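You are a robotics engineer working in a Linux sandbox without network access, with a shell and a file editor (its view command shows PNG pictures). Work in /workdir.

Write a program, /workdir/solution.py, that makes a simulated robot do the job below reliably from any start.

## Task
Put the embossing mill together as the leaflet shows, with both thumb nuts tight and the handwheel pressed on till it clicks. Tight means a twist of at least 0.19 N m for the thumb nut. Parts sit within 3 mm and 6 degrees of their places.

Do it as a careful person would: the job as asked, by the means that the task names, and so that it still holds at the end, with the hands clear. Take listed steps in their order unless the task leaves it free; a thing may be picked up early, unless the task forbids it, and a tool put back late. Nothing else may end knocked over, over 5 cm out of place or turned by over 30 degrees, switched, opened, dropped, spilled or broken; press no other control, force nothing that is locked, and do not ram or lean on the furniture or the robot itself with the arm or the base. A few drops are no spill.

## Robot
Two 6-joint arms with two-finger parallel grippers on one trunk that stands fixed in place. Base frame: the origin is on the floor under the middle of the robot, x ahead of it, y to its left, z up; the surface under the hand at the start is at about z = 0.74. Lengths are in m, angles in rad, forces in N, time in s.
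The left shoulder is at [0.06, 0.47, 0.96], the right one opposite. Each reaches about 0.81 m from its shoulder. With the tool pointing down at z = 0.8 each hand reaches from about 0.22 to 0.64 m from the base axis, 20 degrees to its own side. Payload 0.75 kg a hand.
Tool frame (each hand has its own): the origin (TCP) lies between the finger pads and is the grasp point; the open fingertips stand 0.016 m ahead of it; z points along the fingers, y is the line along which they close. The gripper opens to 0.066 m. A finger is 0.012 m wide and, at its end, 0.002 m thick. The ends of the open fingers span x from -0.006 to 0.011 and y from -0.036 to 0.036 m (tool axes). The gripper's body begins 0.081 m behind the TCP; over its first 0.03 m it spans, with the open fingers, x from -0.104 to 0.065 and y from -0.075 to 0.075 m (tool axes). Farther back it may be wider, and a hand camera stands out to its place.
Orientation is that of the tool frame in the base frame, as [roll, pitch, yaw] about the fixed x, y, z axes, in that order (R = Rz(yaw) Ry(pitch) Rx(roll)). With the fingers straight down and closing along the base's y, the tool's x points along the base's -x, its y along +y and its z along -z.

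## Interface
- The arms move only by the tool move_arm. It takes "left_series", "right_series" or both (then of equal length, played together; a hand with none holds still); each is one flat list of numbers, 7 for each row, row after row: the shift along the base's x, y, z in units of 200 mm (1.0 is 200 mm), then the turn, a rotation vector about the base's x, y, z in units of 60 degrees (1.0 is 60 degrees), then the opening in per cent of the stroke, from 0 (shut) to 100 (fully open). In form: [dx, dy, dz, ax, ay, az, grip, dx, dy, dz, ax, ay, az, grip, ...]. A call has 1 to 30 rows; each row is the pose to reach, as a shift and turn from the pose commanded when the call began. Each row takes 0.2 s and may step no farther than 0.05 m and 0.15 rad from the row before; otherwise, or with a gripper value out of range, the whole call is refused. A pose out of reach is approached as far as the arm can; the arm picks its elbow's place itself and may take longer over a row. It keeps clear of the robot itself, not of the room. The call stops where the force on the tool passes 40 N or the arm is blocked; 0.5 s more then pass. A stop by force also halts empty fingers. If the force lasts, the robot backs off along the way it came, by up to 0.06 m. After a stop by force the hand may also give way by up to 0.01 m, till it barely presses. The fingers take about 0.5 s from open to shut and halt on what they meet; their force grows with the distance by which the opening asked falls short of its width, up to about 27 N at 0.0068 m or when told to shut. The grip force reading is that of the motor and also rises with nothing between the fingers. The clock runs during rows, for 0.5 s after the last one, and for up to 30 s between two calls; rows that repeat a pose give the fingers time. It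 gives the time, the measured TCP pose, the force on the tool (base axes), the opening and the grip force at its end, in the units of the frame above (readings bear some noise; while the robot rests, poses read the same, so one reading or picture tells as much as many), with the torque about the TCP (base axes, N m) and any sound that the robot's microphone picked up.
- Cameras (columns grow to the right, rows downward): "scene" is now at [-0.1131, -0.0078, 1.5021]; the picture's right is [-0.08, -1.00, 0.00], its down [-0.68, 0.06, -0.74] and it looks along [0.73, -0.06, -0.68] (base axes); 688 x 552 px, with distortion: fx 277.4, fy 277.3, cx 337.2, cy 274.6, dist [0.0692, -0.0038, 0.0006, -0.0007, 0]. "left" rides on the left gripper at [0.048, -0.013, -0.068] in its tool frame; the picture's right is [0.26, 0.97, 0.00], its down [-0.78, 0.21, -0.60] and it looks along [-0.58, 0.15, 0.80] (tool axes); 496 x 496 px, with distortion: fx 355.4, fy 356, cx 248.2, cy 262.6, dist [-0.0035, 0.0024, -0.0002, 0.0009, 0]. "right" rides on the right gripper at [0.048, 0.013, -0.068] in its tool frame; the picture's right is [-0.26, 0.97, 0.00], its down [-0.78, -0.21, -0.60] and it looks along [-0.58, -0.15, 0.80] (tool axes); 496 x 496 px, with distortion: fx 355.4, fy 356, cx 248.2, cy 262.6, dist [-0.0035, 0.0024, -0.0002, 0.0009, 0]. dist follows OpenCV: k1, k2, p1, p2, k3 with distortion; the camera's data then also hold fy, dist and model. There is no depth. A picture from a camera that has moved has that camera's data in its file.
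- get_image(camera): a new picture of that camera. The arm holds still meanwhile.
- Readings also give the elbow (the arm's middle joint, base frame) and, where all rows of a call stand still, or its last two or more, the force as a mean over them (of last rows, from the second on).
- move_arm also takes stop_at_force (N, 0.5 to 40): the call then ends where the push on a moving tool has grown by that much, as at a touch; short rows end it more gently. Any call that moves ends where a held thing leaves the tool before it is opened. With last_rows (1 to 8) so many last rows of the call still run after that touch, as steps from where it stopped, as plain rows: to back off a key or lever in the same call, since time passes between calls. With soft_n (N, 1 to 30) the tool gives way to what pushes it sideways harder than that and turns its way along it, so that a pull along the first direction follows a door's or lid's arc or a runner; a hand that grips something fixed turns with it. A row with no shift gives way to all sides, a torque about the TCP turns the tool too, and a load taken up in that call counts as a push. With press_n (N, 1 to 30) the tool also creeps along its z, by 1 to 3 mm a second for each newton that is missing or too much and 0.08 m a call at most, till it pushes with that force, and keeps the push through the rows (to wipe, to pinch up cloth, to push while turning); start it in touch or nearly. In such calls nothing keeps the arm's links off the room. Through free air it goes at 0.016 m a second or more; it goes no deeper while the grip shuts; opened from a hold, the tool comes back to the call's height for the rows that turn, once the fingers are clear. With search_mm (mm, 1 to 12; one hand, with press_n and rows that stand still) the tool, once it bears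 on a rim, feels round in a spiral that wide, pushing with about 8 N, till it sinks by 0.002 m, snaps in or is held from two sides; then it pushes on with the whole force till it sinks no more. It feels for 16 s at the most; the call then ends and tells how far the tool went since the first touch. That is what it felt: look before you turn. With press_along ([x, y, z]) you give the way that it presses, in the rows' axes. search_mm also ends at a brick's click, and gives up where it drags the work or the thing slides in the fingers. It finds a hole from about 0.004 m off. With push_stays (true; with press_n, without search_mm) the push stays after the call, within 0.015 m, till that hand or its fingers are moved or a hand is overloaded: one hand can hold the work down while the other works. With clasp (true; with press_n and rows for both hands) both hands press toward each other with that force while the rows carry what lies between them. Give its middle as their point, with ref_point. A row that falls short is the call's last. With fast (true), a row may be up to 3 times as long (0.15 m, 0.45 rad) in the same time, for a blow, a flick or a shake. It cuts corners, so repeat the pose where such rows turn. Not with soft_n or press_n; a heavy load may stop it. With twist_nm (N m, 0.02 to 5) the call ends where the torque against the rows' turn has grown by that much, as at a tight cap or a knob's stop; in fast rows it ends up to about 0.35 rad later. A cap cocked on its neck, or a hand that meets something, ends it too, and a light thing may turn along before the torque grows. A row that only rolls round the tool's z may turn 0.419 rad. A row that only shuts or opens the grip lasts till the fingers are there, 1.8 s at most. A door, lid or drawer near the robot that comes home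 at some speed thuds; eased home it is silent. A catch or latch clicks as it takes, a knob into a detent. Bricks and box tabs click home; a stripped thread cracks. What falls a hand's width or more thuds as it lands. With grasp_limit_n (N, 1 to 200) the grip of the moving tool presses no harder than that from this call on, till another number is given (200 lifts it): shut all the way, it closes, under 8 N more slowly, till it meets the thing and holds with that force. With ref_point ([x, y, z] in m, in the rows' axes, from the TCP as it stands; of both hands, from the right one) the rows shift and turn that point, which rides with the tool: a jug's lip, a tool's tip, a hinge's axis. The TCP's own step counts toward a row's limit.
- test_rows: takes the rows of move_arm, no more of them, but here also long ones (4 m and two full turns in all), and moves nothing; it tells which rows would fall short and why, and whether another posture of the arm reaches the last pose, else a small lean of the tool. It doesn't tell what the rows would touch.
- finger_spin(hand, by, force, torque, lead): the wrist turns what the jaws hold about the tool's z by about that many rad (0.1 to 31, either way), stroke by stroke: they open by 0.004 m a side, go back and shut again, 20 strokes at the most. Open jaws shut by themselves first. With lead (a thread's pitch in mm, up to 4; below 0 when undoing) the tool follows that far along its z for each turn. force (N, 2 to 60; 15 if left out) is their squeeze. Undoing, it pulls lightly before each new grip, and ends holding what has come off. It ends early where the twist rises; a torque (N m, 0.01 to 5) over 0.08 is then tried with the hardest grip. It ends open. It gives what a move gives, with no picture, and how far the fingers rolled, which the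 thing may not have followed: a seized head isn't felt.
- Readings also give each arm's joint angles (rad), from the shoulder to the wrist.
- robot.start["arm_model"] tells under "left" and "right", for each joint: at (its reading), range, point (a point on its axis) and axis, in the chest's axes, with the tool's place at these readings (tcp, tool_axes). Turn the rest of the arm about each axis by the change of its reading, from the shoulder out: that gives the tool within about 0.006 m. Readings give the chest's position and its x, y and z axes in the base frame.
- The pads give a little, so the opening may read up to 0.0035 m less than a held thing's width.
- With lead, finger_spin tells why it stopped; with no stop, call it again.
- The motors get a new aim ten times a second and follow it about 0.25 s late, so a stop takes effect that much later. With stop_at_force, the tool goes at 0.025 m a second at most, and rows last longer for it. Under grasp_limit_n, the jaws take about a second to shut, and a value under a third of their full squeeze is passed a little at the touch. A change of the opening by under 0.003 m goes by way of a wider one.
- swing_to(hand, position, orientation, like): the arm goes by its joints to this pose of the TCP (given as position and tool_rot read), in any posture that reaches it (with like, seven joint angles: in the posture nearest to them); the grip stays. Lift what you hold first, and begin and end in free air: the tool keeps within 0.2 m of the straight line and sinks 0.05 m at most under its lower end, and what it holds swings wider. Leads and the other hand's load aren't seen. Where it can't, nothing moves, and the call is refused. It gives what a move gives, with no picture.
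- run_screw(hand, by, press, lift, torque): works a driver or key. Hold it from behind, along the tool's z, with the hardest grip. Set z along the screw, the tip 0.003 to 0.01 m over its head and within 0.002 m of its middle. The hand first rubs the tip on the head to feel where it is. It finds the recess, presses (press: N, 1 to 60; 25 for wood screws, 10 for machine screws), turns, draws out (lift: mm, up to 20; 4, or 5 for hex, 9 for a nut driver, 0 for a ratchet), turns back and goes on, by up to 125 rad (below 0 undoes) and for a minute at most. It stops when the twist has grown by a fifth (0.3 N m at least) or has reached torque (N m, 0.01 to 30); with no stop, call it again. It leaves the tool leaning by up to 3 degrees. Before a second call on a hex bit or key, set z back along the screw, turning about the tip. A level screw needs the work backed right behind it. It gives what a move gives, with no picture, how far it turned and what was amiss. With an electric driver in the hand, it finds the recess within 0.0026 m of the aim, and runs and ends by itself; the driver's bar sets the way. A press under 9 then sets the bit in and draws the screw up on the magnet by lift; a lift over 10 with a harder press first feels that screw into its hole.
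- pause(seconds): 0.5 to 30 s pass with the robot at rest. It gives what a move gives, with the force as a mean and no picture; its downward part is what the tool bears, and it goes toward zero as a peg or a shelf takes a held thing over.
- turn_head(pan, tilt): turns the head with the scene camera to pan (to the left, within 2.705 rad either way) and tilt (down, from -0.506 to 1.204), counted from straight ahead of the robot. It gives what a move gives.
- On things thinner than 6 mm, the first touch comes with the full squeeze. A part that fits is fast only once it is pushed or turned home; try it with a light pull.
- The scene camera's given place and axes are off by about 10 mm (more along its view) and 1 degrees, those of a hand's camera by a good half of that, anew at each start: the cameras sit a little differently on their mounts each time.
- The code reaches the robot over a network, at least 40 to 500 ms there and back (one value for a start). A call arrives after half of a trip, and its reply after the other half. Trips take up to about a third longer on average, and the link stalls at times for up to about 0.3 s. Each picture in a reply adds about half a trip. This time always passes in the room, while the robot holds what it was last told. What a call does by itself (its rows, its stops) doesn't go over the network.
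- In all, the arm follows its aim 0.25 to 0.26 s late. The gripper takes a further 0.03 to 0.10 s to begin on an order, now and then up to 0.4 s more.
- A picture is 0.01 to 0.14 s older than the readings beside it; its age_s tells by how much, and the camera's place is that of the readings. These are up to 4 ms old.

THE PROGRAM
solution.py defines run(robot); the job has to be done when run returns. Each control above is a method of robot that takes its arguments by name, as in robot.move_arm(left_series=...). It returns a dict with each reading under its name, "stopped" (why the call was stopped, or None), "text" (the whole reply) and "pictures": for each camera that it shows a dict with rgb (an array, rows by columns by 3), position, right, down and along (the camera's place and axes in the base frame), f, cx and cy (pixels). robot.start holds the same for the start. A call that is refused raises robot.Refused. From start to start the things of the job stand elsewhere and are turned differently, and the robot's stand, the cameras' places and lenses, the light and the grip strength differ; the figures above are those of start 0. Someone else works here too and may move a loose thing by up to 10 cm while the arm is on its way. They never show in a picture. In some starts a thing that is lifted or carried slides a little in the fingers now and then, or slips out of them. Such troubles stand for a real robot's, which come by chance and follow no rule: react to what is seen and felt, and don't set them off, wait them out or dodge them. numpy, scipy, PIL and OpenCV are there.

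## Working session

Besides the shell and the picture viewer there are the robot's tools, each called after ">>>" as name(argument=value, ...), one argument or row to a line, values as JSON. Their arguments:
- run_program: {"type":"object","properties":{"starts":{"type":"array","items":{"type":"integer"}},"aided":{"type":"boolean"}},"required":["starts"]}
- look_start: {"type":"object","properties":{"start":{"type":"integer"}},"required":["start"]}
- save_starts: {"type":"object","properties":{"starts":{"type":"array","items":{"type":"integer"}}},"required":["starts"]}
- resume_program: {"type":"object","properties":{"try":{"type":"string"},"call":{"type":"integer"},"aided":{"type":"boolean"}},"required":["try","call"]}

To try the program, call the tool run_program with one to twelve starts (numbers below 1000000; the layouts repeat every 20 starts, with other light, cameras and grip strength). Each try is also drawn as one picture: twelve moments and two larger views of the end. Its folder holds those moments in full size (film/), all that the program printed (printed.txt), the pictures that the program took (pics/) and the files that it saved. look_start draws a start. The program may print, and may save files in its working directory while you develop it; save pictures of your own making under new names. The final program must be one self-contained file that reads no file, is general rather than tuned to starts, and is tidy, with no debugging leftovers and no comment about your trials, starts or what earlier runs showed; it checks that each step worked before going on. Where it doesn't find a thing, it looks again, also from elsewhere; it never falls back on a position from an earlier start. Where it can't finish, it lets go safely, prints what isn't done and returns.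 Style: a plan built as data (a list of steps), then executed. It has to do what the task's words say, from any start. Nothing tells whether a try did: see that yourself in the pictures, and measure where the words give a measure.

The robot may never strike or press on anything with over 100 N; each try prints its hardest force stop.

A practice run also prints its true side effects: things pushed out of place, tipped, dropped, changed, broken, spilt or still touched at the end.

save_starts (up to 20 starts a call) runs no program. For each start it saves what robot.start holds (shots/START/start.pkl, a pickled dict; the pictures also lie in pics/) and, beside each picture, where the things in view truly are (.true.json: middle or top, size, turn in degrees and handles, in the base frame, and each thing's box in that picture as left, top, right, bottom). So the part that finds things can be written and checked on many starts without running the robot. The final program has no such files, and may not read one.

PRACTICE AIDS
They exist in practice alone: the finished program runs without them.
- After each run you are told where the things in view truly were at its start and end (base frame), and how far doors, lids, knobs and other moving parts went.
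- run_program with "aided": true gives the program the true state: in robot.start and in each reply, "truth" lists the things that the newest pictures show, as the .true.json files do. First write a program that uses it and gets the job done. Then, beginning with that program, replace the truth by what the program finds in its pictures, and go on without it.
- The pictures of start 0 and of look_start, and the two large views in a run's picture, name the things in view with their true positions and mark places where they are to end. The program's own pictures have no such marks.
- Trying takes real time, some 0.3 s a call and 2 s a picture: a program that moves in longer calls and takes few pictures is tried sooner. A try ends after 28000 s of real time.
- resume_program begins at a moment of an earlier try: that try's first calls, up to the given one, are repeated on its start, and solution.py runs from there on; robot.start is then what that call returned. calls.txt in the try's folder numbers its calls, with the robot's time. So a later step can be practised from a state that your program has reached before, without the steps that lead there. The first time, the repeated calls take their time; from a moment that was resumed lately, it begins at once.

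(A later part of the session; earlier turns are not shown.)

```bash
cd /workdir; cat src/e_finding.py src/f_arm.py src/g_planning.py
```

```text
# ---------------------------------------------------------------- finding things by colour

def silhouette(picture, solids, T):
    mask = np.zeros(picture.size[::-1], np.uint8)
    for corners in solids:
        pixels = picture.project(apply(T, corners))
        cv2.fillConvexPoly(mask, cv2.convexHull(np.round(pixels).astype(np.int32)), 1)
    return mask


def materials(picture):
    """The likely stuff at each pixel, and its brightness against the table's."""
    level = np.log((picture.smooth + 6) / (picture.white + 6))
    warm, yellow, light = level[..., 0] - level[..., 1], level[..., 1] - level[..., 2], level[..., 1]
    around = cv2.morphologyEx(light.astype(np.float32), cv2.MORPH_CLOSE, np.ones((61, 61)))
    dark = (light < -0.8) | (light < np.minimum(around - 0.4, -0.4))
    stuff = np.select([(warm < -0.13) & (np.abs(yellow) < 0.15) & (light < -0.2),
                       (warm > 0.42) & (yellow < 0.55 * warm),
                       (warm > 0.29) & (yellow > 0.38) & (warm > 0.48 * yellow),
                       (yellow > 0.44) & (warm > 0.1),
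                       (np.abs(warm) < 0.15) & (np.abs(yellow) < 0.2) & dark,
                       (np.abs(warm) < 0.1) & (np.abs(yellow) < 0.14)],
                      [GREEN, RED, BRONZE, BRASS, BLACK, WHITE], 0)
    for shape, T in picture.fingers:
        stuff[cv2.dilate(silhouette(picture, shape.corners, T), np.ones((5, 5))) > 0] = GUARD
    return stuff, light


def on_bench(point):
    return 190 < point[0] < 790 and abs(point[1]) < 560


def blob_guesses(picture, kind, stuff):
    """For each patch of the kind's colour, the lying poses whose outlines cover it best."""
    mask = cv2.morphologyEx((stuff == kind.stuff).astype(np.uint8), cv2.MORPH_CLOSE, np.ones((3, 3)))
    mask = cv2.morphologyEx(mask, cv2.MORPH_OPEN, np.ones((3, 3)))
    count, labels, stats, centres = cv2.connectedComponentsWithStats(mask)
    free = (stuff != GUARD).astype(np.uint8)

    def laid(axes, pixel):
        T = pose(axes=axes)
        height = apply(T, kind.middle)[2] - kind.foot(T)
        rise = -0.25 * height if kind is FRAME else 7
        return pose(picture.on_plane(pixel, TABLE + height + rise)[0] - axes @ kind.middle, axes)

    for label in range(1, count):
        blob, centre, area = (labels == label).astype(np.uint8), centres[label], stats[label, cv2.CC_STAT_AREA]
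        T = laid(np.eye(3), centre)
        if area < 40 or not on_bench(T[:3, 3]) or not 0.3 < area / (silhouette(picture, kind.body, T).sum() + 1) < 2.2:
            continue
        rated = []
        for rest in kind.rests:
            tried = []
            for yaw in range(0, 360, 12):
                axes = (turn(EZ, yaw) @ rest)[:3, :3]
                if any(np.trace(kind.nearest(pose(axes=axes), U)[:3, :3].T @ U[:3, :3]) > 2.999 for U in tried):
                    continue
                tried.append(pose(axes=axes))
                drawn = cv2.moments(silhouette(picture, kind.body, laid(axes, centre)) & free, True)
                if drawn['m00']:
                    T = laid(axes, 2 * centre - np.array([drawn['m10'], drawn['m01']]) / drawn['m00'])
                    drawn = silhouette(picture, kind.body, T) & free
                    overlap = cv2.countNonZero(drawn & blob) / cv2.countNonZero(drawn | blob)
                    rated.append((overlap + 0.03 * (rest is SAME), T))
        guesses = []
        for overlap, T in sorted(rated, key=lambda r: -r[0]):
            apart = [np.linalg.norm(rotvec(inv(kind.nearest(T, U)) @ U)) for U in guesses]
            if overlap > 0.45 and min(apart, default=1) > 0.35 and len(guesses) < 1 + len(kind.rests):
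                guesses.append(T)
        yield guesses


def hole_guesses(picture, kind, stuff, light):
    """Poses of a plate, from pairs of dark spots in a grey surface that lie as far apart as its holes."""
    size = 2 * int(5.5 * picture.focal[0] / (picture.eye[2] - TABLE)) + 1
    spots = cv2.morphologyEx(light.astype(np.float32), cv2.MORPH_BLACKHAT,
                             cv2.getStructuringElement(cv2.MORPH_ELLIPSE, (size, size)))
    _, _, stats, centres = cv2.connectedComponentsWithStats((spots > 0.33).astype(np.uint8))
    grey = cv2.blur((stuff == WHITE).astype(np.float32), (size, size))
    holes = [picture.on_plane(c, TABLE + 18)[0] for c, (_, _, w, h, area) in zip(centres, stats)
             if max(w, h) < 1.3 * size and area > 0.03 * size ** 2 and grey[int(c[1]), int(c[0])] > 0.4]
    for a, b in combinations([hole for hole in holes if on_bench(hole)], 2):
        between = picture.project(a + np.linspace(0.25, 0.75, 7)[:, None] * (b - a)).astype(int)
        if (abs(np.linalg.norm(b - a) / np.linalg.norm(kind.holes) - 1) < 0.12
                and (stuff[between[:, 1], between[:, 0]] == WHITE).mean() > 0.6):
            yaw = np.degrees(np.arctan2(*(b - a)[1::-1]) - np.arctan2(*kind.holes[1::-1]))
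            yield [shift(*(a + b) / 2 - 8 * EZ) @ turn(EZ, yaw)]


def find(picture, kind, tilt=0.8, others=()):
    """All things of a kind that lie in view; tilt is how well the camera's own tilt is known."""
    stuff, light = materials(picture)
    groups = blob_guesses(picture, kind, stuff) if kind.holes is None else hole_guesses(picture, kind, stuff, light)
    found = []
    for guesses in groups:
        fits = []
        for T in guesses:
            middle = apply(T, kind.middle)
            slide = np.r_[(middle - picture.eye) / (middle[2] - picture.eye[2]), 0, 0, 0]
            cov = spread(3 + tilt, (tilt, tilt, 6)) + np.outer(slide, slide) * (6 + 2 * tilt) ** 2
            fits.append(fit(picture, kind.shape, T, carried(cov, middle, T[:3, 3]), others))
        best = max(fits, key=lambda f: f.score, default=None)
        if best and best.score > 0.4 and abs(kind.foot(best.pose) - TABLE - 7) < 22 + 5 * tilt:
            found.append(best)
    return sorted(found, key=lambda f: -f.score)


# ---------------------------------------------------------------- the arms

SHOULDERS = {'left': np.array([60.0, 470.0, 960.0]), 'right': np.array([60.0, -470.0, 960.0])}
UPPER_ARM, FOREARM, HAND = np.array([59.6, 0.0, 300.0]), 300.0, 199.8
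LOWER = np.array([-2.9, -1.7, 0.5, -2.2, 0.3, -2.97])       # the joint ranges that are used
UPPER = np.array([2.9, 1.18, 3.0, 2.2, 2.13, 2.97])
MOUNTS = {'left': pose((47.7, -12.4, -68.2), rotation((-0.5439, -0.4185, 1.264))),
          'right': pose((47.6, 12.7, -67.1), rotation((-0.4483, -0.5822, 1.7591)))}
DOWN = turn(EY, 180)
STROKE = 66.0
SKY = TABLE + 140       # above this height the hands travel freely


class Trouble(Exception):
    """Something did not go as meant, and the step has to be tried anew."""


def about_y(a):
    return np.array([[np.cos(a), 0, np.sin(a)], [0, 1, 0], [-np.sin(a), 0, np.cos(a)]])


def about_z(a):
    return np.array([[np.cos(a), -np.sin(a), 0], [np.sin(a), np.cos(a), 0], [0, 0, 1]])


def forward(side, q):
    upper = about_z(q[0]) @ about_y(q[1])
    fore = upper @ about_y(q[2])
    axes = fore @ about_z(q[3]) @ about_y(q[4]) @ about_z(q[5])
    return pose(SHOULDERS[side] + upper @ UPPER_ARM + FOREARM * fore[:, 2] + HAND * axes[:, 2], axes)


def inverse(side, T):
    wrist = T[:3, 3] - HAND * T[:3, 2] - SHOULDERS[side]
    upper, crook = np.linalg.norm(UPPER_ARM), np.arctan2(UPPER_ARM[0], UPPER_ARM[2])
    bend = np.arccos(np.clip((wrist @ wrist - upper ** 2 - FOREARM ** 2) / (2 * upper * FOREARM), -1, 1))
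    pan = np.arctan2(wrist[1], wrist[0])
    lift = (np.arctan2(np.hypot(*wrist[:2]), wrist[2])
            - np.arctan2(FOREARM * np.sin(bend), upper + FOREARM * np.cos(bend)))
    M = (about_z(pan) @ about_y(lift + bend)).T @ T[:3, :3]
    return np.array([pan, lift - crook, bend + crook, np.arctan2(M[1, 2], M[0, 2]),
                     np.arccos(np.clip(M[2, 2], -1, 1)), np.arctan2(M[2, 1], -M[2, 0])])


def jacobian(side, q):
    T = forward(side, q)
    return np.array([difference(forward(side, q + 1e-5 * e), T) for e in np.eye(6)]).T * 1e5


class Arm:
    """One arm.  Joint angles are as read; the true ones differ by the offsets.

    A joint comes to rest sag beyond its command, and trails it by up to its friction band.
    """

    BAND = np.array([2, 14, 4.5, 2.5, 2.5, 3]) * 1e-3

    def __init__(self, robot, side):
        self.robot, self.side = robot, side
        self.offsets, self.mount, self.white = np.zeros(6), MOUNTS[side], None
        self.sag, self.slack = np.array([0, 0.02, 0.01, 0, 0, 0]), np.zeros(6)
        self.opening = STROKE
        self.held, self.hold = None, None       # the thing in the hand, and its pose in the tool frame
        self.read(robot.start)
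        self.command, self.adrift = self.joints - self.sag, True

    def read(self, reply):
        sign = -1 if self.side == 'left' else 1
        q = np.array(reply[self.side + '_joint angles'])[[0, 1, 3, 4, 5, 6]] * [sign, 1, 1, sign, 1, sign]
        J = jacobian(self.side, q)[:3]
        miss = np.array(reply[self.side + '_position']) * 1000 - forward(self.side, q)[:3, 3]
        self.joints = q + J.T @ np.linalg.solve(J @ J.T + 1e4 * np.eye(3), miss)
        self.width = reply[self.side + '_grip_width'] * 1000
        self.reply = reply

    def at(self, q):
        return forward(self.side, q + self.offsets)

    @property
    def tool(self):
        return self.at(self.joints)

    def solve(self, T):
        return inverse(self.side, T) - self.offsets

    def strain(self, T):
        """What a pose costs: nothing in mid range, and infinitely much out of reach."""
        q = self.solve(T)
        margin = np.minimum(q - LOWER, UPPER - q)
        if margin.min() < 0 or q[2] + self.offsets[2] < LOWER[2]:
            return np.inf
        return float((np.maximum(0, 1 - margin / [0.3, 0.2, 0.45, 1.5, 0.5, 0.4]) ** 2).sum() * 4)

    def picture(self):
        data = self.robot.get_image(camera=self.side)['pictures'][self.side]
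        fingers = [(finger_shape(round(self.width, 1), 0.8), self.tool)]
        return Picture(data, self.tool @ self.mount, fingers, self.white)

    # -- moving

    def rows(self, commands):
        start = forward(self.side, self.command)
        twists = [difference(forward(self.side, q), start) for q in commands]
        return [float(v) for t in twists for v in (*t[:3] / 200, *t[3:] / np.radians(60), 100 * self.opening / STROKE)]

    def answered(self, reply, command):
        self.read(reply)
        self.command = command
        if reply['stopped']:
            self.command, self.slack, self.adrift = self.joints - self.sag, np.zeros(6), True
            raise Trouble(f'the {self.side} arm was stopped: {reply["stopped"]}')

    def send(self, commands):
        jump = difference(forward(self.side, commands[0]), forward(self.side, self.command))
        count = 1 + int(max(np.linalg.norm(jump[:3]) / 35, np.linalg.norm(jump[3:]) / 0.11))
        commands = [self.command + (commands[0] - self.command) * i / count for i in range(1, count)] + commands
        for first in range(0, len(commands), 24):
            some = commands[first:first + 24]
            self.answered(self.robot.move_arm(**{self.side + '_series': self.rows(some)}), some[-1])

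    def commands(self, path, stride):
        """Commands that lead through the joint path, in steps that make up for sag and friction."""
        q, commands = self.joints, []
        for target in path:
            turned = np.abs(target - q) @ [1, 1, 1, 1, 1, 1]
            between = [self.at(q + t * (target - q)) for t in np.linspace(0, 1, 2 + int(turned / 0.3))]
            steps = np.array([difference(A, B) for A, B in zip(between[1:], between)])
            count = int(np.ceil(len(steps) * max(np.linalg.norm(steps[:, :3], axis=1).max() / stride,
                                                 np.linalg.norm(steps[:, 3:], axis=1).max() / 0.09, 1e-3)))
            for i in range(1, count + 1):
                self.slack = np.clip(self.slack + 14 * (target - q) / count, -0.9 * self.BAND, 0.9 * self.BAND)
                commands.append(q + (target - q) * i / count - self.sag + self.slack)
            q = target
        return commands

    def follow(self, path, stride=28.0, free=True):
        """Runs through a joint path.  In free air the outcome also corrects the sag."""
        before = path[-2] if len(path) > 1 else self.joints
        commands = self.commands(path, stride)
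        self.send(commands + commands[-1:] * (1 + (len(commands) > 4)))
        if free:
            moved, lead = self.joints - before, self.command - self.joints
            self.slack = np.where(np.abs(moved) > 0.003, np.sign(moved) * self.BAND,
                                  np.clip(lead + self.sag, -self.BAND, self.BAND))
            self.sag = self.slack - lead

    def line(self, T, start=None):
        """The joint path of a straight move."""
        start = self.tool if start is None else start
        twist = difference(T, start)
        count = 1 + int(np.linalg.norm(twist[:3]) / 15)
        path = [self.solve(nudged(start, twist * i / count)) for i in range(1, count + 1)]
        if any(q[2] + self.offsets[2] < 0.3 or (q < LOWER - 0.2).any() or (q > UPPER + 0.07).any() for q in path):
            raise Trouble(f'the {self.side} arm cannot reach that far')
        return path

    def move(self, T, stride=20.0, free=True):
        self.follow(self.line(T), stride, free)

    def lowest(self, T):
        points = [apply(T, np.concatenate(hand_shape(STROKE).corners))]
        if self.held:
            points.append(apply(T @ self.hold, self.held.kind.corners))
        return np.concatenate(points)[:, 2].min()

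    def raised(self, T):
        """The pose lifted to travelling height, and drawn toward the shoulder if reach calls for it."""
        T = shift(z=max(0, SKY - self.lowest(T))) @ T
        inward = unit((SHOULDERS[self.side] - T[:3, 3]) * [1, 1, 0])
        for _ in range(30):
            if self.solve(T)[2] + min(self.offsets[2], 0) >= LOWER[2]:
                break
            T = shift(*5 * inward) @ T
        return T

    def travel(self, T):
        """Goes to a pose by way of the free air above the bench."""
        if self.adrift:
            self.anchor()
        self.follow([self.solve(U) for U in (self.raised(self.tool), self.raised(T), T)])

    def anchor(self):
        """Rises into free air and sets the robot's commanded pose outright, so that rows count from a known one."""
        self.follow([self.solve(self.raised(shift(z=10) @ self.tool))], free=False)
        command = self.joints - self.sag
        T = forward(self.side, command)
        self.answered(self.robot.swing_to(hand=self.side, position=(T[:3, 3] / 1000).tolist(),
                                          orientation=Rotation.from_matrix(T[:3, :3]).as_euler('xyz').tolist()), command)
        self.slack, self.adrift = np.zeros(6), False

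    def settle(self, T, tolerance=0.4, loose=EZ, tries=5):
        """Brings the tool to a near pose in small steps; along the loose direction it may be farther off."""
        weight = np.zeros((6, 6))
        weight[:3, :3], weight[3:, 3:] = np.eye(3) - 0.72 * np.outer(loose, loose), 35 * np.eye(3)
        for _ in range(tries):
            miss = weight @ difference(T, self.tool)
            if np.linalg.norm(miss) < tolerance:
                break
            if np.linalg.norm(miss) > 2.5:
                self.move(T, stride=8.0)
                continue
            J = weight @ jacobian(self.side, self.joints + self.offsets)
            step = np.linalg.solve(J.T @ J + np.diag((1800 * self.BAND) ** 2 * 10), J.T @ miss)
            self.follow([self.joints + step * (np.abs(step) > 0.0003)])

    def relax(self):
        """Stops pushing: commands the place where the arm is."""
        self.slack = np.zeros(6)
        count = 2 + int(np.abs(self.joints - self.sag - self.command).max() / 0.02)
        self.send([self.command + t * (self.joints - self.sag - self.command) for t in np.linspace(0, 1, count)[1:]])

    def open(self, width=STROKE):
        self.opening = min(width, STROKE)
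        self.send([self.command])

    def shut(self):
        self.opening = 0.0
        self.send([self.command])


# ---------------------------------------------------------------- choosing grips and views

@dataclass(eq=False)
class Thing:
    kind: Kind
    pose: np.ndarray

    @property
    def body(self):
        return self.kind.shape, self.pose

    @property
    def middle(self):
        return apply(self.pose, self.kind.middle)


@dataclass
class Site:
    """Where a part is to be gripped or let go, and what the hand has to keep clear of there."""
    pose: np.ndarray
    things: list
    floor: float = TABLE
    way: np.ndarray = None      # the direction in which the hand comes and goes; by default its own
    play: float = 7.0           # how far the fingers stand off the part on each side
    upright: bool = False       # the tool has to stand in line with the part


@dataclass
class Choice:
    arm: Arm
    grip: np.ndarray
    width: float
    tools: list                 # the tool's pose at each site
    cost: float


def gap(shape, T, things):
    """Roughly the least distance between a shape and the things, up to 10 mm."""
    least, points = 10.0, apply(T, shape.edges[:, :3])
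    for thing in things:
        local = apply(inv(thing.pose), points)
        corners = thing.kind.corners
        local = local[((local > corners.min(0) - 10) & (local < corners.max(0) + 10)).all(1)]
        if len(local):
            rim = apply(inv(T) @ thing.pose, thing.kind.shape.edges[::2, :3])
            least = min(least, -thing.kind.shape.depth(local).max(), -shape.depth(rim).max())
    return least


def withdrawn(tool, site, distance):
    return shift(*distance * (-tool[:3, 2] if site.way is None else site.way)) @ tool


def crowding(tool, width, site):
    """What it costs that the open hand comes near things on its way in and out."""
    hand = hand_shape(round(min(width + 2 * site.play, STROKE)))
    least = 3 + apply(tool, np.concatenate(hand.corners))[:, 2].min() - site.floor
    least = least if least > 3.5 else -1
    for distance in (0, 12, 30, 55):
        if least > 0.5:
            least = min(least, gap(hand, withdrawn(tool, site, distance), site.things))
    return max(0.0, 8 - least) ** 2 / 10 if least > 0.5 else np.inf


def choose(arms, kind, sites, grips=None):
    """The arm and grip that serve best at all the sites, or None."""
    options = []
    for arm in arms:
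        for hold, width, cost in grips or kind.grips:
            ranked = []
            for site in sites:
                tools = [T for T in (site.pose @ twin @ hold for twin in kind.twins)
                         if T[2, 2] < (-0.995 if site.upright else -0.6)]
                costs = [arm.strain(T) + 0.5 * arm.strain(withdrawn(T, site, 25)) + 6 * (1 + T[2, 2])
                         + (abs(arm.solve(T)[5]) if site.upright else 0) for T in tools]
                ranked.append(sorted((r for r in zip(costs, tools) if r[0] < np.inf), key=lambda r: r[0]))
            if all(ranked):
                options.append((cost + sum(r[0][0] for r in ranked), cost, arm, hold, width, ranked))
    best = None
    for bound, cost, arm, hold, width, ranked in sorted(options, key=lambda option: option[0]):
        if best and bound >= best.cost:
            break
        tools = []
        for site, candidates in zip(sites, ranked):
            least, tool = np.inf, None
            for strain, T in candidates if cost < np.inf else ():
                if strain < least and (total := strain + crowding(T, width, site)) < least:
                    least, tool = total, T
            cost += least
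            tools.append(tool)
        if cost < (best.cost if best else np.inf):
            best = Choice(arm, hold, width, tools, cost)
    return best


def view(arm, point, distance, roll=0.0, lean=0.0):
    """A pose from which the hand's camera sees a point above the fingertips, rolled and leaning about as wished."""
    sight = unit(np.array([12.0, 0, 16]) - arm.mount[:3, 3])
    bearing = np.degrees(np.arctan2(*(point - SHOULDERS[arm.side])[1::-1]))
    rated = []
    for r in range(-150, 151, 15):
        for tilt in range(-10, 51, 10):
            T = turn(EZ, bearing) @ turn(EY, -tilt) @ turn(EZ, r) @ DOWN
            T[:3, 3] = point - apply(T, arm.mount[:3, 3] + distance * sight)
            if arm.lowest(T) > SKY - 5 and T[0, 3] > 240:
                rated.append((arm.strain(T) + abs(r - roll) / 30 + abs(tilt - lean) / 10, T))
    cost, T = min(rated, key=lambda r: r[0], default=(np.inf, None))
    return T if cost < np.inf else None
```

```bash
cd /workdir; cat src/h_job.py src/j_plan.py; cat mk.py debug.py e1.py
```

```text
# ---------------------------------------------------------------- seeing where things are

WORKPLACE = shift(328, -25, TABLE) @ turn(EZ, -70)      # where both hands reach all of the frame from above
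SCAN = [(560, -60), (580, -310), (600, 200), (380, -200), (380, 170), (560, -440), (580, 340), (690, -50), (340, 0)]


def levelled(T):
    """The frame's pose as it stands on the table."""
    return shift(*apply(T, FRAME.middle)[:2], TABLE) @ turn(EZ, heading(T))


class Bench:
    """The arms, and what they have seen of the frame and the parts."""

    def __init__(self, robot):
        self.robot = robot
        self.arms = [Arm(robot, 'right'), Arm(robot, 'left')]
        self.busy = list(self.arms)         # the arms that are not at their resting places
        self.frame, self.loose = None, []
        self.seats = []                     # (kind, pose in the frame) of the parts put in
        self.sightings = []                 # (arm, joints, camera pose in the frame, number of the frame's stand)
        self.stands = []

    @property
    def mill(self):
        return [self.frame] + [Thing(kind, self.frame.pose @ seat) for kind, seat in self.seats]

    def rest(self, arm):
        side = np.sign(SHOULDERS[arm.side][1])
        arm.travel(shift(290, 330 * side, 970) @ turn(EZ, -30 * side) @ DOWN)
        if arm in self.busy:
            self.busy.remove(arm)

    def use(self, arm):
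        """Gives the bench to one arm."""
        for other in list(self.busy):
            if other is not arm:
                self.rest(other)
        self.busy = [arm]

    def look(self, arm, point, distance, roll=0.0, lean=0.0):
        T = view(arm, np.asarray(point, float), distance, roll, lean)
        if T is None:
            return None
        self.use(arm)
        arm.travel(T)
        return arm.picture()

    def by_nearness(self, point):
        return sorted(self.arms, key=lambda arm: np.linalg.norm(SHOULDERS[arm.side][:2] - point[:2]))

    # -- calibration

    def calibrate_camera(self, arm):
        """Finds the camera's true place on the hand from the fingers' outlines, and the table's colour."""
        self.rest(arm)
        cov = spread(7, 0.35)
        for width in (STROKE, 42, 54, STROKE):
            arm.open(width)
            picture, fingers = arm.picture(), finger_shape(round(arm.width, 1))
            picture.fingers, T = [], arm.tool
            for _ in range(5):
                found = fit(picture, fingers, T, carried(cov, picture.eye, T[:3, 3]), keep=8)
                T = found.pose
                if found.score > 0.65:
                    break
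            if found.score > 0.6:
                arm.mount = inv(T) @ picture.camera
                cov = carried(found.cov, T[:3, 3], picture.eye) + spread(0.25, 0.02)
                if arm.white is not None:
                    return arm.open()
                side = np.sign(SHOULDERS[arm.side][1])
                bare = picture.project(np.array([(x, side * y, TABLE) for x in range(250, 430, 6)
                                                 for y in range(120, 390, 6)], float))
                colours = picture.sample(picture.smooth, bare[picture.inside(bare)][None])[0]
                colours = colours[colours[:, 1] > 0.7 * np.percentile(colours[:, 1], 80)]
                unclipped = colours[colours.max(1) < 248]
                arm.white = np.median(unclipped if len(unclipped) > 20 else colours, 0)
        raise Trouble(f'the {arm.side} camera does not show the fingers clearly')

    def adjust(self):
        """The joint offsets of both arms, and the frame's stands, that best explain all sightings."""
        def misses(x):
            out = [x[:12] / 0.04]
            for arm, joints, camera, stand in self.sightings:
                a, (sx, sy, yaw) = 6 * self.arms.index(arm), x[12:].reshape(-1, 3)[stand]
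                seen = shift(sx, sy, TABLE) @ turn(EZ, yaw) @ camera @ inv(arm.mount)
                out.append(difference(seen, forward(arm.side, joints + x[a:a + 6])) / ([1.2] * 3 + [0.005] * 3))
            return np.concatenate(out)
        start = np.concatenate([arm.offsets for arm in self.arms] + self.stands)
        x = least_squares(misses, start, loss='soft_l1', f_scale=2, x_scale='jac').x
        self.arms[0].offsets, self.arms[1].offsets = x[:6], x[6:12]
        self.stands = list(x[12:].reshape(-1, 3))
        self.frame.pose = shift(*self.stands[-1][:2], TABLE) @ turn(EZ, self.stands[-1][2])

    def sight(self, arm, picture):
        """Adds a sighting of the frame; if it is not where it was, it has a new stand."""
        known = sum(a is arm for a, *_ in self.sightings)
        found = None
        if known:
            cov = carried(spread(5, 1.2), arm.tool[:3, 3], self.frame.pose[:3, 3])
            found = fit(picture, FRAME.shape, self.frame.pose, cov, [t.body for t in self.mill[1:]])
        if not found or found.score < 0.48:
            found = next(iter(find(picture, FRAME, 1.5 if known else 4, [])), None)
            if not found or found.score < 0.48:
                return False
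            flips = [found.pose @ twin for twin in HALF_TURN]
            facing = EX if self.frame is None else self.frame.pose[:3, 1]
            T = max(flips, key=lambda U: U[:3, 1] @ facing)
            found = fit(picture, FRAME.shape, T, carried(spread(1, 0.5), picture.eye, T[:3, 3]))
            if known or self.frame is None:
                self.frame = Thing(FRAME, levelled(found.pose))
                self.new_stand()
        self.sightings.append((arm, arm.joints, inv(found.pose) @ picture.camera, len(self.stands) - 1))
        self.adjust()
        return True

    def new_stand(self):
        self.stands.append(np.r_[self.frame.pose[:2, 3], heading(self.frame.pose)])

    def search_frame(self):
        """Looks over the bench until the frame is seen."""
        points = ([self.frame.pose[:2, 3]] if self.frame else []) + SCAN
        for point in points:
            for arm in self.by_nearness(np.array(point)):
                picture = self.look(arm, (*point, TABLE + 40), 350)
                if picture and self.sight(arm, picture):
                    return
        raise Trouble('the mill frame is not to be seen')

    def measure_frame(self, rolls):
        """Looks at the frame from several sides with each hand, which also calibrates the arms."""
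        for arm in sorted(self.arms, key=lambda a: a not in self.busy):
            seen = 0
            for roll in [*rolls, 30, -30, 110, -110]:
                if seen < len(rolls):
                    picture = self.look(arm, self.frame.middle, 290, roll, 10 * (roll == 0))
                    seen += bool(picture and self.sight(arm, picture))
            if not seen:
                raise Trouble(f'the {arm.side} camera does not show the mill frame')

    # -- close looks

    def see_frame(self, arm, picture, wide=False):
        """The frame's pose as this picture shows it, close to the hand."""
        others = [thing.body for thing in self.mill[1:]]
        if arm.held:
            others.append((arm.held.kind.shape, arm.tool @ arm.hold))
        T, best = self.frame.pose, None
        for mm, degrees in ((2, 1), (6, 3), (15, 8))[wide:]:
            cov = carried(spread(2, 0.5), arm.tool[:3, 3], T[:3, 3]) + spread((mm, mm, 0), (0, 0, degrees))
            found = fit(picture, FRAME.shape, T, cov, others)
            best = found if best is None or found.score > best.score + 0.03 else best
            if best.score > 0.48:
                break
        if best.score < 0.33:
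            raise Trouble('the mill frame is not where it was')
        self.frame.pose = levelled(best.pose)
        return best.pose

    def see_hold(self, arm, picture, frame=None):
        """Renews the pose of the held part in the hand; it may have slid in the fingers."""
        kind, tool = arm.held.kind, arm.tool
        T, pivot = tool @ arm.hold, apply(tool, (3.4, 0, 12))
        others = [] if frame is None else [(FRAME.shape, frame)] + [(k.shape, frame @ seat) for k, seat in self.seats]
        best = None
        for mm, degrees in ((0.6, 1.0), (2.5, 5), (6, 14)):
            cov = carried(spread((mm, 0.4, mm), (1.2, degrees, 1.2), tool), pivot, T[:3, 3])
            found = fit(picture, kind.shape, T, cov, others)
            best = found if best is None or found.score > best.score + 0.05 else best
            if mm > 1 and best.score > 0.45:
                break
        if best.score < 0.25:
            raise Trouble(f'the {kind.name} is not to be seen in the hand')
        arm.hold = inv(tool) @ kind.nearest(best.pose, T)

    def see_part(self, arm, picture, thing, mm):
        """Renews the pose of a lying part; False if it is not there."""
        kind, others = thing.kind, [t.body for t in self.loose + self.mill if t is not thing]
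        best = None
        for scale, tilt in ((1, 0.7), (2.5, 0.7), (1.5, 6)):
            cov = spread(mm * scale, (tilt, tilt, 1.2 * mm * scale))
            found = fit(picture, kind.shape, thing.pose, carried(cov, thing.middle, thing.pose[:3, 3]), others)
            best = found if best is None or found.score > best.score + 0.05 else best
            if best.score > 0.52:
                break
        if best.score > 0.42:
            thing.pose = kind.nearest(best.pose, thing.pose)
        return best.score > 0.42

    # -- surveys

    def note(self, picture, kinds):
        """Enters the loose parts that a picture shows."""
        for kind in kinds:
            for found in find(picture, kind, others=[thing.body for thing in self.mill]):
                thing = Thing(kind, found.pose)
                near = [t for t in self.loose + self.mill[1:] if np.linalg.norm(t.middle - thing.middle) < 18
                        or t.kind.shape.depth(apply(inv(t.pose), thing.middle[None]))[0] > -3]
                if found.score > 0.45 and not near:
                    self.loose.append(thing)

    def survey(self, wanted, points):
        """Looks at the points, from changing sides, until as many parts of each kind are known as wanted."""
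        def missing():
            return [kind for kind, count in wanted.items() if sum(t.kind is kind for t in self.loose) < count]
        for roll in (0, 70, -70):
            for point in points:
                if not missing():
                    return
                for arm in self.by_nearness(np.array(point)):
                    picture = self.look(arm, (*point[:2], TABLE + 20), 310, roll)
                    if picture:
                        self.note(picture, missing())
                        break
        if missing():
            raise Trouble('not to be seen: ' + ', '.join(kind.name for kind in missing()))


# ---------------------------------------------------------------- the plan

@dataclass
class Step:
    title: str
    action: callable
    kind: Kind = None
    seat: np.ndarray = None     # the part's pose in the frame
    contacts: tuple = ()        # (distance from the seat where the part meets a guide, how well it has to be in line)
    way: np.ndarray = field(default_factory=lambda: EZ)


SIDES = {'far from the handwheel': -HOUSING, 'by the handwheel': HOUSING}
PLAN = [
    Step('find the frame and the parts', prepare),
    Step('slide the frame within reach of both hands', bring_frame),
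    Step('rubber roller', put_in, RUBBER_ROLLER, shift(z=38), ((61, 1.5), (10, 0.7))),
    *[Step(f'bearing {side}', put_in, BEARING, shift(x, 0, 43), ((51, 0.55),)) for side, x in SIDES.items()],
    Step('brass roller', put_in, BRASS_ROLLER, shift(z=70), ((29, 1.5), (5, 0.7))),
    *[Step(f'pressure block {side}', put_in, BLOCK, shift(x, 0, 70), ((24, 0.55),)) for side, x in SIDES.items()],
    *[Step(f'clamp bar {side}', put_in, BAR, shift(x, 0, POST_TOP), ((20, 0.5),)) for side, x in SIDES.items()],
]


def run(robot):
    bench = Bench(robot)
    for step in PLAN:
        step.action(bench, step)
# usage: mk.py final | mk.py [last step] | mk.py last run first
import sys,glob,pickle,zlib,base64
src=''.join(open(f).read() for f in sorted(glob.glob('/workdir/src/*.py')))
a=sys.argv[1:]
if a[:1]!=['final']:
    last=int(a[0]) if a else 99; first,saved=0,None
    if len(a)>1:
        d=glob.glob(f'/workdir/runs/{a[1]}*')[0]; first=int(a[2]); s=pickle.load(open(d+'/dbg.pkl','rb'))['states'][first]
        saved=base64.b64encode(zlib.compress(pickle.dumps(s))).decode(); print('resume',d,'call',s['calls'])
    if len(a)>3: src+=open('/workdir/'+a[3]).read()+f'\nPLAN[{first}].action=experiment\n'
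    src+=open('/workdir/debug.py').read()+f'\nRESUME={(first,last,saved)!r}\n'
compile(src,'s','exec'); open('/workdir/solution.py','w').write(src)


# ======== development appendix
import pickle, time, traceback, base64, zlib
np.set_printoptions(precision=2, suppress=True, linewidth=200)
KINDS = [FRAME, RUBBER_ROLLER, BRASS_ROLLER, BEARING, BLOCK, BAR, NUT, FEED_TABLE, WHEEL]
DBG = dict(calls=0, pics=[], fits=[], states={}, t0=time.time())
def _name(shape): return next((k.name for k in KINDS if k.shape is shape), 'fingers')
def _deg(t): return t * np.r_[1, 1, 1, [57.3] * 3]
class Spy:
    def __init__(s, r): s._r = r; s.start = r.start; s.Refused = r.Refused
    def __getattr__(s, name):
        def f(**kw):
            out = getattr(s._r, name)(**kw); DBG['calls'] += 1
            extra = [l for l in out['text'].split('\n') if not l.startswith(('t:', 'left_', 'right_', 'chest', 'head', 'left j', 'right j'))]
            if name != 'get_image' and (extra or out.get('stopped')): print('   reply', name, extra, out.get('stopped'))
            return out
        return f
_picture = Arm.picture
def picture(self):
    p = _picture(self); p.number = len(DBG['pics'])
    DBG['pics'].append(dict(side=self.side, camera=p.camera, tool=self.tool, width=self.width, white=self.white, call=DBG['calls'], joints=self.joints,
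        data=dict(f=p.focal[0], fy=p.focal[1], cx=p.centre[0], cy=p.centre[1], dist=p.dist), png=cv2.imencode('.png', p.rgb)[1]))
    print(f'  P{p.number} {self.side} call {DBG["calls"]} tool {self.tool[:3,3]} w {self.width:.1f}')
    return p
Arm.picture = picture
_fit = fit
def fit(picture, shape, prior, cov, others=(), keep=5):
    f = _fit(picture, shape, prior, cov, others, keep)
    DBG['fits'].append(dict(pic=picture.number, name=_name(shape), prior=prior, cov=cov, others=[(_name(s), T) for s, T in others], pose=f.pose, score=f.score))
    if traceback.extract_stack()[-2].name != 'find':
        print(f'    fit {_name(shape)} {f.score:.2f} n{f.count} d{_deg(difference(f.pose, prior))} sd{_deg(np.sqrt(np.diag(f.cov)))}')
    return f
_follow = Arm.follow
def follow(self, path, stride=28.0, free=True):
    _follow(self, path, stride, free)
    print(f'      mv{"" if free else " contact"} {self.side[0]} c{DBG["calls"]} err {_deg(difference(self.tool, self.at(path[-1])))} F {self.reply[self.side + "_contact_force"]} w {self.width:.1f}')
Arm.follow = follow
def wrap(cls, name, after):
    old = getattr(cls, name)
    def f(self, *a, **k):
        r = old(self, *a, **k); after(self, *a); return r
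    setattr(cls, name, f)
wrap(Insertion, 'look', lambda s: print(f'   => along {s.along:.2f} aside {s.aside:.2f} off {_deg(difference(inv(s.frame) @ s.arm.tool @ s.arm.hold, s.seat))}'))
wrap(Bench, 'adjust', lambda s: print('   offsets', s.arms[0].offsets * 1000, s.arms[1].offsets * 1000, s.stands[-1]))
wrap(Bench, 'survey', lambda s, *a: print('   loose', [(t.kind.name, *np.round(t.middle).astype(int).tolist(), round(heading(t.pose))) for t in s.loose]))
wrap(Bench, 'calibrate_camera', lambda s, arm: print('   mount', _deg(difference(arm.mount, MOUNTS[arm.side])), arm.white))
wrap(Arm, 'shut', lambda s: print('   shut', s.width, s.reply[s.side + '_grasp_force']))
_pick = pick
def pick(bench, thing, choice):
    print(f' pick {thing.kind.name} at {thing.middle} by {choice.arm.side} cost {choice.cost:.1f} grip {choice.grip[:3,3]} leans {[round(angle(T[:3,2],-EZ)) for T in choice.tools]}')
    return _pick(bench, thing, choice)
def _state(b):
    arms = [{k: v for k, v in a.__dict__.items() if k not in ('robot', 'reply', 'held')} for a in b.arms]
    rest = {k: v for k, v in b.__dict__.items() if k not in ('robot', 'arms', 'busy', 'frame', 'loose', 'seats', 'sightings')}
    return dict(arms=arms, busy=[b.arms.index(a) for a in b.busy], frame=b.frame and b.frame.pose, loose=[(KINDS.index(t.kind), t.pose) for t in b.loose],
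                seats=[(KINDS.index(k), T) for k, T in b.seats], sightings=[(b.arms.index(s[0]),) + s[1:] for s in b.sightings], rest=rest)
_run, _init = run, Bench.__init__
def run(robot):
    first, last, saved = RESUME
    def init(b, r):
        _init(b, r)
        if saved:
            s = pickle.loads(zlib.decompress(base64.b64decode(saved))); DBG['calls'] = s['calls']
            for a, d in zip(b.arms, s['arms']): a.__dict__.update(d)
            b.busy = [b.arms[i] for i in s['busy']]; b.frame = Thing(FRAME, s['frame']); b.loose = [Thing(KINDS[k], T) for k, T in s['loose']]
            b.seats = [(KINDS[k], T) for k, T in s['seats']]; b.sightings = [(b.arms[x[0]],) + x[1:] for x in s['sightings']]; b.__dict__.update(s['rest'])
    Bench.__init__ = init
    for i, step in enumerate(PLAN):
        def action(b, step, i=i, old=step.action):
            if i not in DBG['states']: DBG['states'][i] = pickle.loads(pickle.dumps(dict(_state(b), calls=DBG['calls'])))
            if first <= i <= last:
                print(f'=== step {i} {step.title}: call {DBG["calls"]}, {time.time() - DBG["t0"]:.0f} s real, {time.process_time():.0f} s cpu')
                old(b, step)
                DBG['states'][i + 1] = pickle.loads(pickle.dumps(dict(_state(b), calls=DBG['calls'])))
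        step.action = action
    try:
        _run(Spy(robot))
    except Exception:
        print(traceback.format_exc()[-900:])
    pickle.dump(DBG, open('dbg.pkl', 'wb'))
    print(f'END {DBG["calls"]} calls, {len(DBG["pics"])} pictures, {time.time() - DBG["t0"]:.0f} s real, {time.process_time():.0f} s cpu')

def experiment(bench, step):
    rng=np.random.default_rng(0)
    F=bench.frame.pose
    for arm,T in ((bench.arms[0],F@shift(-55,0,125)@BEARING.grips[0][0]),(bench.arms[1],shift(560,190,800)@turn(EY,-20)@DOWN)):
        bench.use(arm); arm.travel(T)
        q0=arm.solve(T); s=np.sign(arm.solve(shift(z=-5)@T)-q0+1e-9); print('dq',(arm.solve(shift(z=-5)@T)-q0)*1000,'sag',arm.sag*1000)
        lead=-arm.sag+s*arm.BAND
        for k in range(14):
            q=arm.solve(nudged(T,rng.normal(size=6)*[1,1,1,.003,.003,.003]))
            back=s*(2*arm.BAND+(0.006 if k<10 else 0.002))
            c=q+lead
            near=s*0.004
            arm.send([c-back]*2+[c-near,c-near/2,c,c] if k%2 or k>6 else [c-back]*2+[c,c])
            print('run',k,'lead',(arm.command-arm.joints)*1000,'err',_deg(difference(arm.tool,arm.at(q))))
            if k==0: lead=arm.command-arm.joints
            if k in(5,9):
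                U=arm.at(q)
                for d in (1,2,3,6,9,20):
                    q=arm.solve(shift(z=-d)@U); arm.send([(q+lead+arm.command)/2,q+lead,q+lead])
                    print('   down',d,'lead',(arm.command-arm.joints)*1000,'err',_deg(difference(arm.tool,arm.at(q))))
                j=arm.joints; arm.send([arm.command]*10); print('   wait',(arm.joints-j)*1000)
                arm.send([arm.solve(T)+lead])
        j=arm.joints; c=arm.command
        for k in list(range(1,14)):
            arm.send([c-s*arm.BAND*k*0.2]*2); print('   back',k,(arm.joints-j)*1000*s,'lead',(arm.command-arm.joints)*1000)
```

```bash
cd /workdir; cat src/i_skills.py; cat v.py; ls runs
```

```text
# ---------------------------------------------------------------- handling

FRICTION_RADIUS = 113.0     # how far from its middle the frame bears on the table
STAGES = [(330, -230), (340, 190), (290, -300), (300, 270), (400, -170), (420, 130), (500, -60)]


def source_site(bench, thing):
    others = [t for t in bench.loose + bench.mill if t is not thing]
    return Site(thing.pose, others, floor=thing.kind.foot(thing.pose), play=4)


def pick(bench, thing, choice):
    """Grips a lying part, steering by two looks at it, and lifts it."""
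    arm, kind, site = choice.arm, thing.kind, source_site(bench, thing)
    bench.use(arm)
    arm.open()
    planned, hold = thing.pose, inv(choice.tools[0]) @ thing.pose
    arm.travel(withdrawn(choice.tools[0], site, 60))
    for distance, mm in ((24, 4.0), (12, 1.5)):
        if not bench.see_part(arm, arm.picture(), thing, mm):
            bench.loose.remove(thing)
            raise Moved(thing)
        off = difference(thing.pose, planned)
        if np.linalg.norm(off[:3]) > 12 or np.linalg.norm(off[3:]) > 0.2:
            raise Moved(None)
        tool = thing.pose @ inv(hold)
        if distance == 12:
            arm.open(choice.width + 2 * site.play + 1)
        arm.move(withdrawn(tool, site, distance), stride=12)
    arm.settle(withdrawn(tool, site, 10), 0.9, tool[:3, 2], tries=3)
    arm.move(withdrawn(tool, site, 1), stride=4)
    arm.settle(tool, 0.9, np.zeros(3), tries=2)
    arm.shut()
    if abs(arm.width - choice.width) > 4:
        width = arm.width
        arm.open(choice.width + 2 * site.play)
        arm.move(withdrawn(tool, site, 40))
        raise Trouble(f'the fingers shut to {width:.1f} mm on the {kind.name}')
    arm.held, arm.hold = thing, nudged(hold, difference(inv(arm.tool) @ thing.pose, hold) * [1, 0, 1, 0, 1, 0])
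    bench.loose.remove(thing)
    arm.move(shift(z=15) @ arm.tool, stride=6)
    arm.follow([arm.solve(arm.raised(arm.tool))])
    bench.see_hold(arm, arm.picture())


class Moved(Trouble):
    """A part does not lie where it was seen."""


def let_go(arm, play, way, distance):
    """Opens the fingers a little and draws the hand back."""
    arm.relax()
    arm.held = None
    arm.open(arm.width + 2 * play + 1)
    arm.move(shift(*distance * way) @ arm.tool, stride=8)


def set_down(bench, arm, T):
    """Puts the held part on the table, at about that pose."""
    thing = arm.held
    tool = T @ inv(arm.hold)
    arm.travel(shift(z=25) @ tool)
    arm.settle(shift(z=8) @ tool, 1.0, tries=3)
    arm.move(shift(z=-4) @ tool, stride=3, free=False)
    thing.pose = arm.tool @ arm.hold
    thing.pose = shift(z=TABLE - thing.kind.foot(thing.pose)) @ thing.pose
    let_go(arm, 6, -tool[:3, 2], 35)
    bench.loose.append(thing)


def fetch(bench, kind, target):
    """Gets a part of the kind into a hand that can put it in, by way of a free spot on the table if need be."""
    for _ in range(6):
        if not any(thing.kind is kind for thing in bench.loose):
            bench.survey({kind: 1}, SCAN)
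        things = [thing for thing in bench.loose if thing.kind is kind]
        ways = [(choose(bench.arms, kind, [source_site(bench, thing), target]), thing) for thing in things]
        choice, thing = min((way for way in ways if way[0]), key=lambda way: way[0].cost, default=(None, things[0]))
        stage = None
        if choice is None:
            choice, stage = staging(bench, thing, target)
        try:
            pick(bench, thing, choice)
        except Moved as moved:
            if moved.args[0]:
                bench.survey({kind: len(things)}, [thing.middle] + SCAN)
            continue
        if stage is None:
            return choice
        set_down(bench, choice.arm, choice.tools[1] @ inv(choice.tools[0]) @ stage)
    raise Trouble(f'the {kind.name} could not be picked up')


def staging(bench, thing, target):
    """A grip that takes the part to a spot from which it can be gripped for the target; and the part's pose now."""
    kind, others = thing.kind, [t for t in bench.loose + bench.mill if t is not thing]
    ways = []
    for spot in STAGES:
        for yaw in (-90, -45, 0, 45) if kind is not NUT else (0,):
            T = shift(*spot, TABLE - kind.foot(SAME)) @ turn(EZ, yaw)
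            site = Site(T, others, play=4)
            if gap(kind.shape, T, others) < 10:
                continue
            first = choose(bench.arms, kind, [source_site(bench, thing), site])
            second = first and choose(bench.arms, kind, [site, target])
            if second:
                ways.append((first.cost + second.cost, first))
        if ways:
            return min(ways, key=lambda way: way[0])[1], thing.pose
    raise Trouble(f'no grip gets the {kind.name} from where it lies to its place')


def misfit(kind, T, goal, way):
    """How far a part stands off the goal along the way, and by how much at most it is off that line."""
    points = kind.middle + np.array([[1], [-1]]) * 0.42 * np.ptp(kind.corners, axis=0) * np.eye(3)[:, None]
    off = (apply(T, points) - apply(goal, points)).reshape(-1, 3)
    along = off @ way
    return along.mean(), np.linalg.norm(off - along[:, None] * way, axis=1).max()


class Insertion:
    """Steers a held part along a straight way to its seat in the frame."""

    def __init__(self, bench, choice, step):
        self.bench, self.arm, self.step, self.kind = bench, choice.arm, step, step.kind
        self.frame = bench.frame.pose
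        self.seat = self.kind.nearest(step.seat, inv(self.frame) @ choice.tools[1] @ self.arm.hold)
        self.along = self.aside = None

    @property
    def way(self):
        return self.frame[:3, :3] @ self.step.way

    def tool(self, offset):
        """The tool's pose with the part that far from its seat."""
        return shift(*offset * self.way) @ self.frame @ self.seat @ inv(self.arm.hold)

    def look(self):
        picture = self.arm.picture()
        self.frame = self.bench.see_frame(self.arm, picture)
        self.bench.see_hold(self.arm, picture, self.frame)
        self.along, self.aside = misfit(self.kind, self.arm.tool @ self.arm.hold, self.frame @ self.seat, self.way)

    @property
    def offset(self):
        return misfit(self.kind, self.arm.tool @ self.arm.hold, self.frame @ self.seat, self.way)[0]

    def align(self, offset, tolerance):
        """Brings the part in line at that distance from its seat, till a picture shows it there."""
        for attempt in range(4):
            self.arm.settle(self.tool(offset), 0.75 * tolerance, self.way, tries=6)
            self.look()
            if self.aside < tolerance * (1.3 + 0.4 * attempt) and abs(self.along - offset) < 3:
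                return

    def enter(self, contact, tolerance):
        """Gets the part past the place where it first meets its guides, trying anew where it stands on a rim."""
        for _ in range(6):
            self.align(contact + 3.5, tolerance)
            self.arm.move(self.tool(contact - 7), stride=3.5, free=False)
            if self.offset < contact - 3:
                return
            self.arm.move(self.tool(contact - 11), stride=2, free=False)
            if self.offset < contact - 3:
                return
            self.arm.move(self.tool(contact + 9), stride=6, free=False)
            self.look()
        raise Trouble(f'the {self.kind.name} does not go in')

    def home(self):
        for push in (3, 8):
            self.arm.move(self.tool(-push), stride=5, free=False)
            self.look()
            if self.along < 1.0:
                return True
        return False

    def run(self):
        self.arm.travel(self.tool(self.step.contacts[0][0] + 18))
        self.look()
        for contact in self.step.contacts:
            self.enter(*contact)
        for _ in range(4):
            if self.home():
                return
            self.arm.move(self.tool(contact[0] + 9), stride=6, free=False)
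            self.enter(*contact)
        raise Trouble(f'the {self.kind.name} sticks {self.along:.1f} mm short of its seat')


def target_site(bench, step):
    F = bench.frame.pose
    return Site(F @ step.seat, bench.mill, way=F[:3, :3] @ step.way, play=3, upright=step.kind is NUT)


def check_seat(bench, arm, step):
    """Looks at a part that was let go; if it is not in its place, it counts as a loose one again."""
    picture = arm.picture()
    bench.seats.append((step.kind, step.seat))
    frame = bench.see_frame(arm, picture)
    others = [(FRAME.shape, frame)] + [(kind.shape, frame @ seat) for kind, seat in bench.seats[:-1]]
    goal = frame @ step.seat
    found = fit(picture, step.kind.shape, goal, spread(1.5, 1.5), others)
    along, aside = misfit(step.kind, step.kind.nearest(found.pose, goal), goal, frame[:3, :3] @ step.way)
    print(f'{step.title}: {along:.1f} mm along, {aside:.1f} mm aside, score {found.score:.2f}')


def put_in(bench, step):
    choice = fetch(bench, step.kind, target_site(bench, step))
    arm, insertion = choice.arm, Insertion(bench, choice, step)
    insertion.run()
    let_go(arm, 3, insertion.way, step.contacts[0][0] + 15)
    arm.open()
    check_seat(bench, arm, step)


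def towed(T, hitch, middle):
    """The poses through which the frame slides when it is pulled by a point of its own till its middle is there."""
    path = [T]
    for _ in range(4):
        step = (middle + path[-1][:3, :3] @ hitch - apply(T, hitch)) * [1, 1, 0] / 20
        path = [T]
        for _ in range(20):
            lever = path[-1][:3, :3] @ hitch * [1, 1, 0]
            swing = np.degrees(np.cross(lever, step)[2] / (FRICTION_RADIUS ** 2 + lever @ lever))
            path.append(shift(*step) @ path[-1] @ about(hitch, EZ, swing))
    return path


def towing(bench, middle):
    """The grip on a pillar that brings the frame there best turned, with the pads facing the pull; and its path."""
    start, ways = bench.frame.pose, []
    pull = unit(apply(inv(start), middle))
    for hitch in [np.array([sx * PILLAR[0], sy * PILLAR[1], 37]) for sx in SIGNS for sy in SIGNS]:
        path = towed(start, hitch, middle)
        grips = [(grip(hitch, side * apply(turn(EZ, askew), pull), lean, 5), 16.0, (askew / 20) ** 2 + abs(lean) / 20)
                 for askew in (0, -15, 15, -30, 30, -45, 45) for side in SIGNS for lean in range(-45, 46, 15)]
        sites = [Site(T, [Thing(FRAME, T)] + bench.loose, play=4) for T in (path[0], path[-1])]
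        choice = choose(bench.arms, FRAME, sites, grips)
        if choice:
            ways.append((choice.cost + abs(wrapped(heading(path[-1]) - heading(WORKPLACE))) / 2, choice, path))
    if not ways:
        raise Trouble('the mill frame is out of reach')
    return min(ways, key=lambda way: way[0])[1:]


def tow(bench, middle):
    """Slides the frame over the table by one of its pillars."""
    choice, path = towing(bench, middle)
    arm = choice.arm
    bench.use(arm)
    arm.open()
    arm.travel(path[0] @ choice.grip @ shift(z=-85))
    for distance in (35, 20):
        seen = bench.see_frame(arm, arm.picture())
        arm.move(seen @ choice.grip @ shift(z=-distance), stride=10)
        arm.open(choice.width + 9 + (distance > 20) * 20)
    arm.settle(seen @ choice.grip @ shift(z=-20), 0.9, arm.tool[:3, 2], tries=3)
    arm.move(seen @ choice.grip, stride=5)
    arm.shut()
    hold, lag = inv(path[0]) @ arm.tool, np.zeros(3)
    for i in (8, 14, 18, 20, 20, 20):
        if abs(arm.width - choice.width) > 4 or np.linalg.norm(lag) > 55:
            break
        aim = shift(*lag) @ path[i] @ hold
        arm.move(aim, stride=9, free=False)
        lag = (aim - arm.tool)[:3, 3] * [1, 1, 0]
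        bench.frame.pose = levelled(arm.tool @ inv(hold))
        if np.linalg.norm((path[-1] @ hold - arm.tool)[:2, 3]) < 6:
            break
    let_go(arm, 4, -arm.tool[:3, 2], 45)
    arm.open()
    bench.new_stand()
    bench.search_frame()


def prepare(bench, step):
    for arm in bench.arms:
        if arm.white is None:
            bench.calibrate_camera(arm)
    bench.search_frame()
    bench.measure_frame((0, 75, -75))
    bench.survey(Counter(step.kind for step in PLAN if step.kind), SCAN[1:3] * 2 + SCAN)


def bring_frame(bench, step):
    """Tows the frame straight out from between the boards, and then sideways to the workplace."""
    for _ in range(6):
        off = (WORKPLACE - bench.frame.pose)[:3, 3]
        if np.abs(off).max() < 20:
            return bench.measure_frame((0, 80))
        tow(bench, WORKPLACE[:3, 3] - off * EY * (off[0] < -50))
    raise Trouble('the mill frame does not come to the workplace')


# viewer: python3 v.py RUN pic[:half] ...   (draws last fits of each kind)
from dev import *
KINDS=[FRAME, RUBBER_ROLLER, BRASS_ROLLER, BEARING, BLOCK, BAR, NUT, FEED_TABLE, WHEEL]
BY={k.name:k for k in KINDS}
def dbg(run): return pickle.load(open(sorted(glob.glob(f'/workdir/runs/{run}*'))[0]+'/dbg.pkl','rb'))
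def pic(D,n):
    p=D['pics'][n]; data=dict(p['data'],rgb=cv2.imdecode(p['png'],1))
    P=Picture(data,p['camera'],[(finger_shape(round(p['width'],1),0.8),p['tool'])],p['white']); P.number=n
    return P
def draw(D,n,half=248,size=496,c=None,dots=True):
    P=pic(D,n); pts=[]; txt=f'P{n}'
    best={}
    for f in D['fits']:
        if f['pic']==n and f['name'] in BY and f['score']>best.get(f['name'],dict(score=-1))['score']: best[f['name']]=f
    for name,f in best.items():
        e=Edges(P,BY[name].shape,f['pose'],[(BY[k].shape,T) for k,T in f['others'] if k in BY])
        if len(e.points) and dots: pts.append((P.project(apply(f['pose'],e.points)),(0,255,255) if name==FRAME.name else (255,0,255)))
        txt+=f' {name.split()[-1]} {f["score"]:.2f}'
    if c is None and half<248: c=P.project(apply(D['pics'][n]['tool'],(3,0,20)))
    return zoom(P.rgb,c,half,size,0.7,pts,txt)
if __name__=='__main__':
    D=dbg(sys.argv[1]); ims=[]
    for a in sys.argv[2:]:
        dots=not a.endswith('n'); a=a.rstrip('n').split(':')
        ims.append(draw(D,int(a[0]),int(a[1]) if len(a)>1 else 248,496 if len(sys.argv)>4 else 700,dots=dots))
    mont(ims,min(3,len(ims)) if len(ims)!=4 else 2)
def restore(s):
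    class R: start=pickle.load(open('/workdir/shots/0/start.pkl','rb'))
    b=Bench(R)
    for a, d in zip(b.arms, s['arms']): a.__dict__.update(d)
    b.busy = [b.arms[i] for i in s['busy']]; b.frame = Thing(FRAME, s['frame']); b.loose = [Thing(KINDS[k], T) for k, T in s['loose']]
    b.seats = [(KINDS[k], T) for k, T in s['seats']]; b.sightings = [(b.arms[x[0]],) + x[1:] for x in s['sightings']]; b.__dict__.update(s['rest'])
    return b
002_start1
003_start0
004_start0
005_start0
006_start0
007_start0
007_start1
007_start2
008_start0
009_start0
010_start0
011_start0
012_start0
013_start0
014_start0
015_start0
016_start0
```

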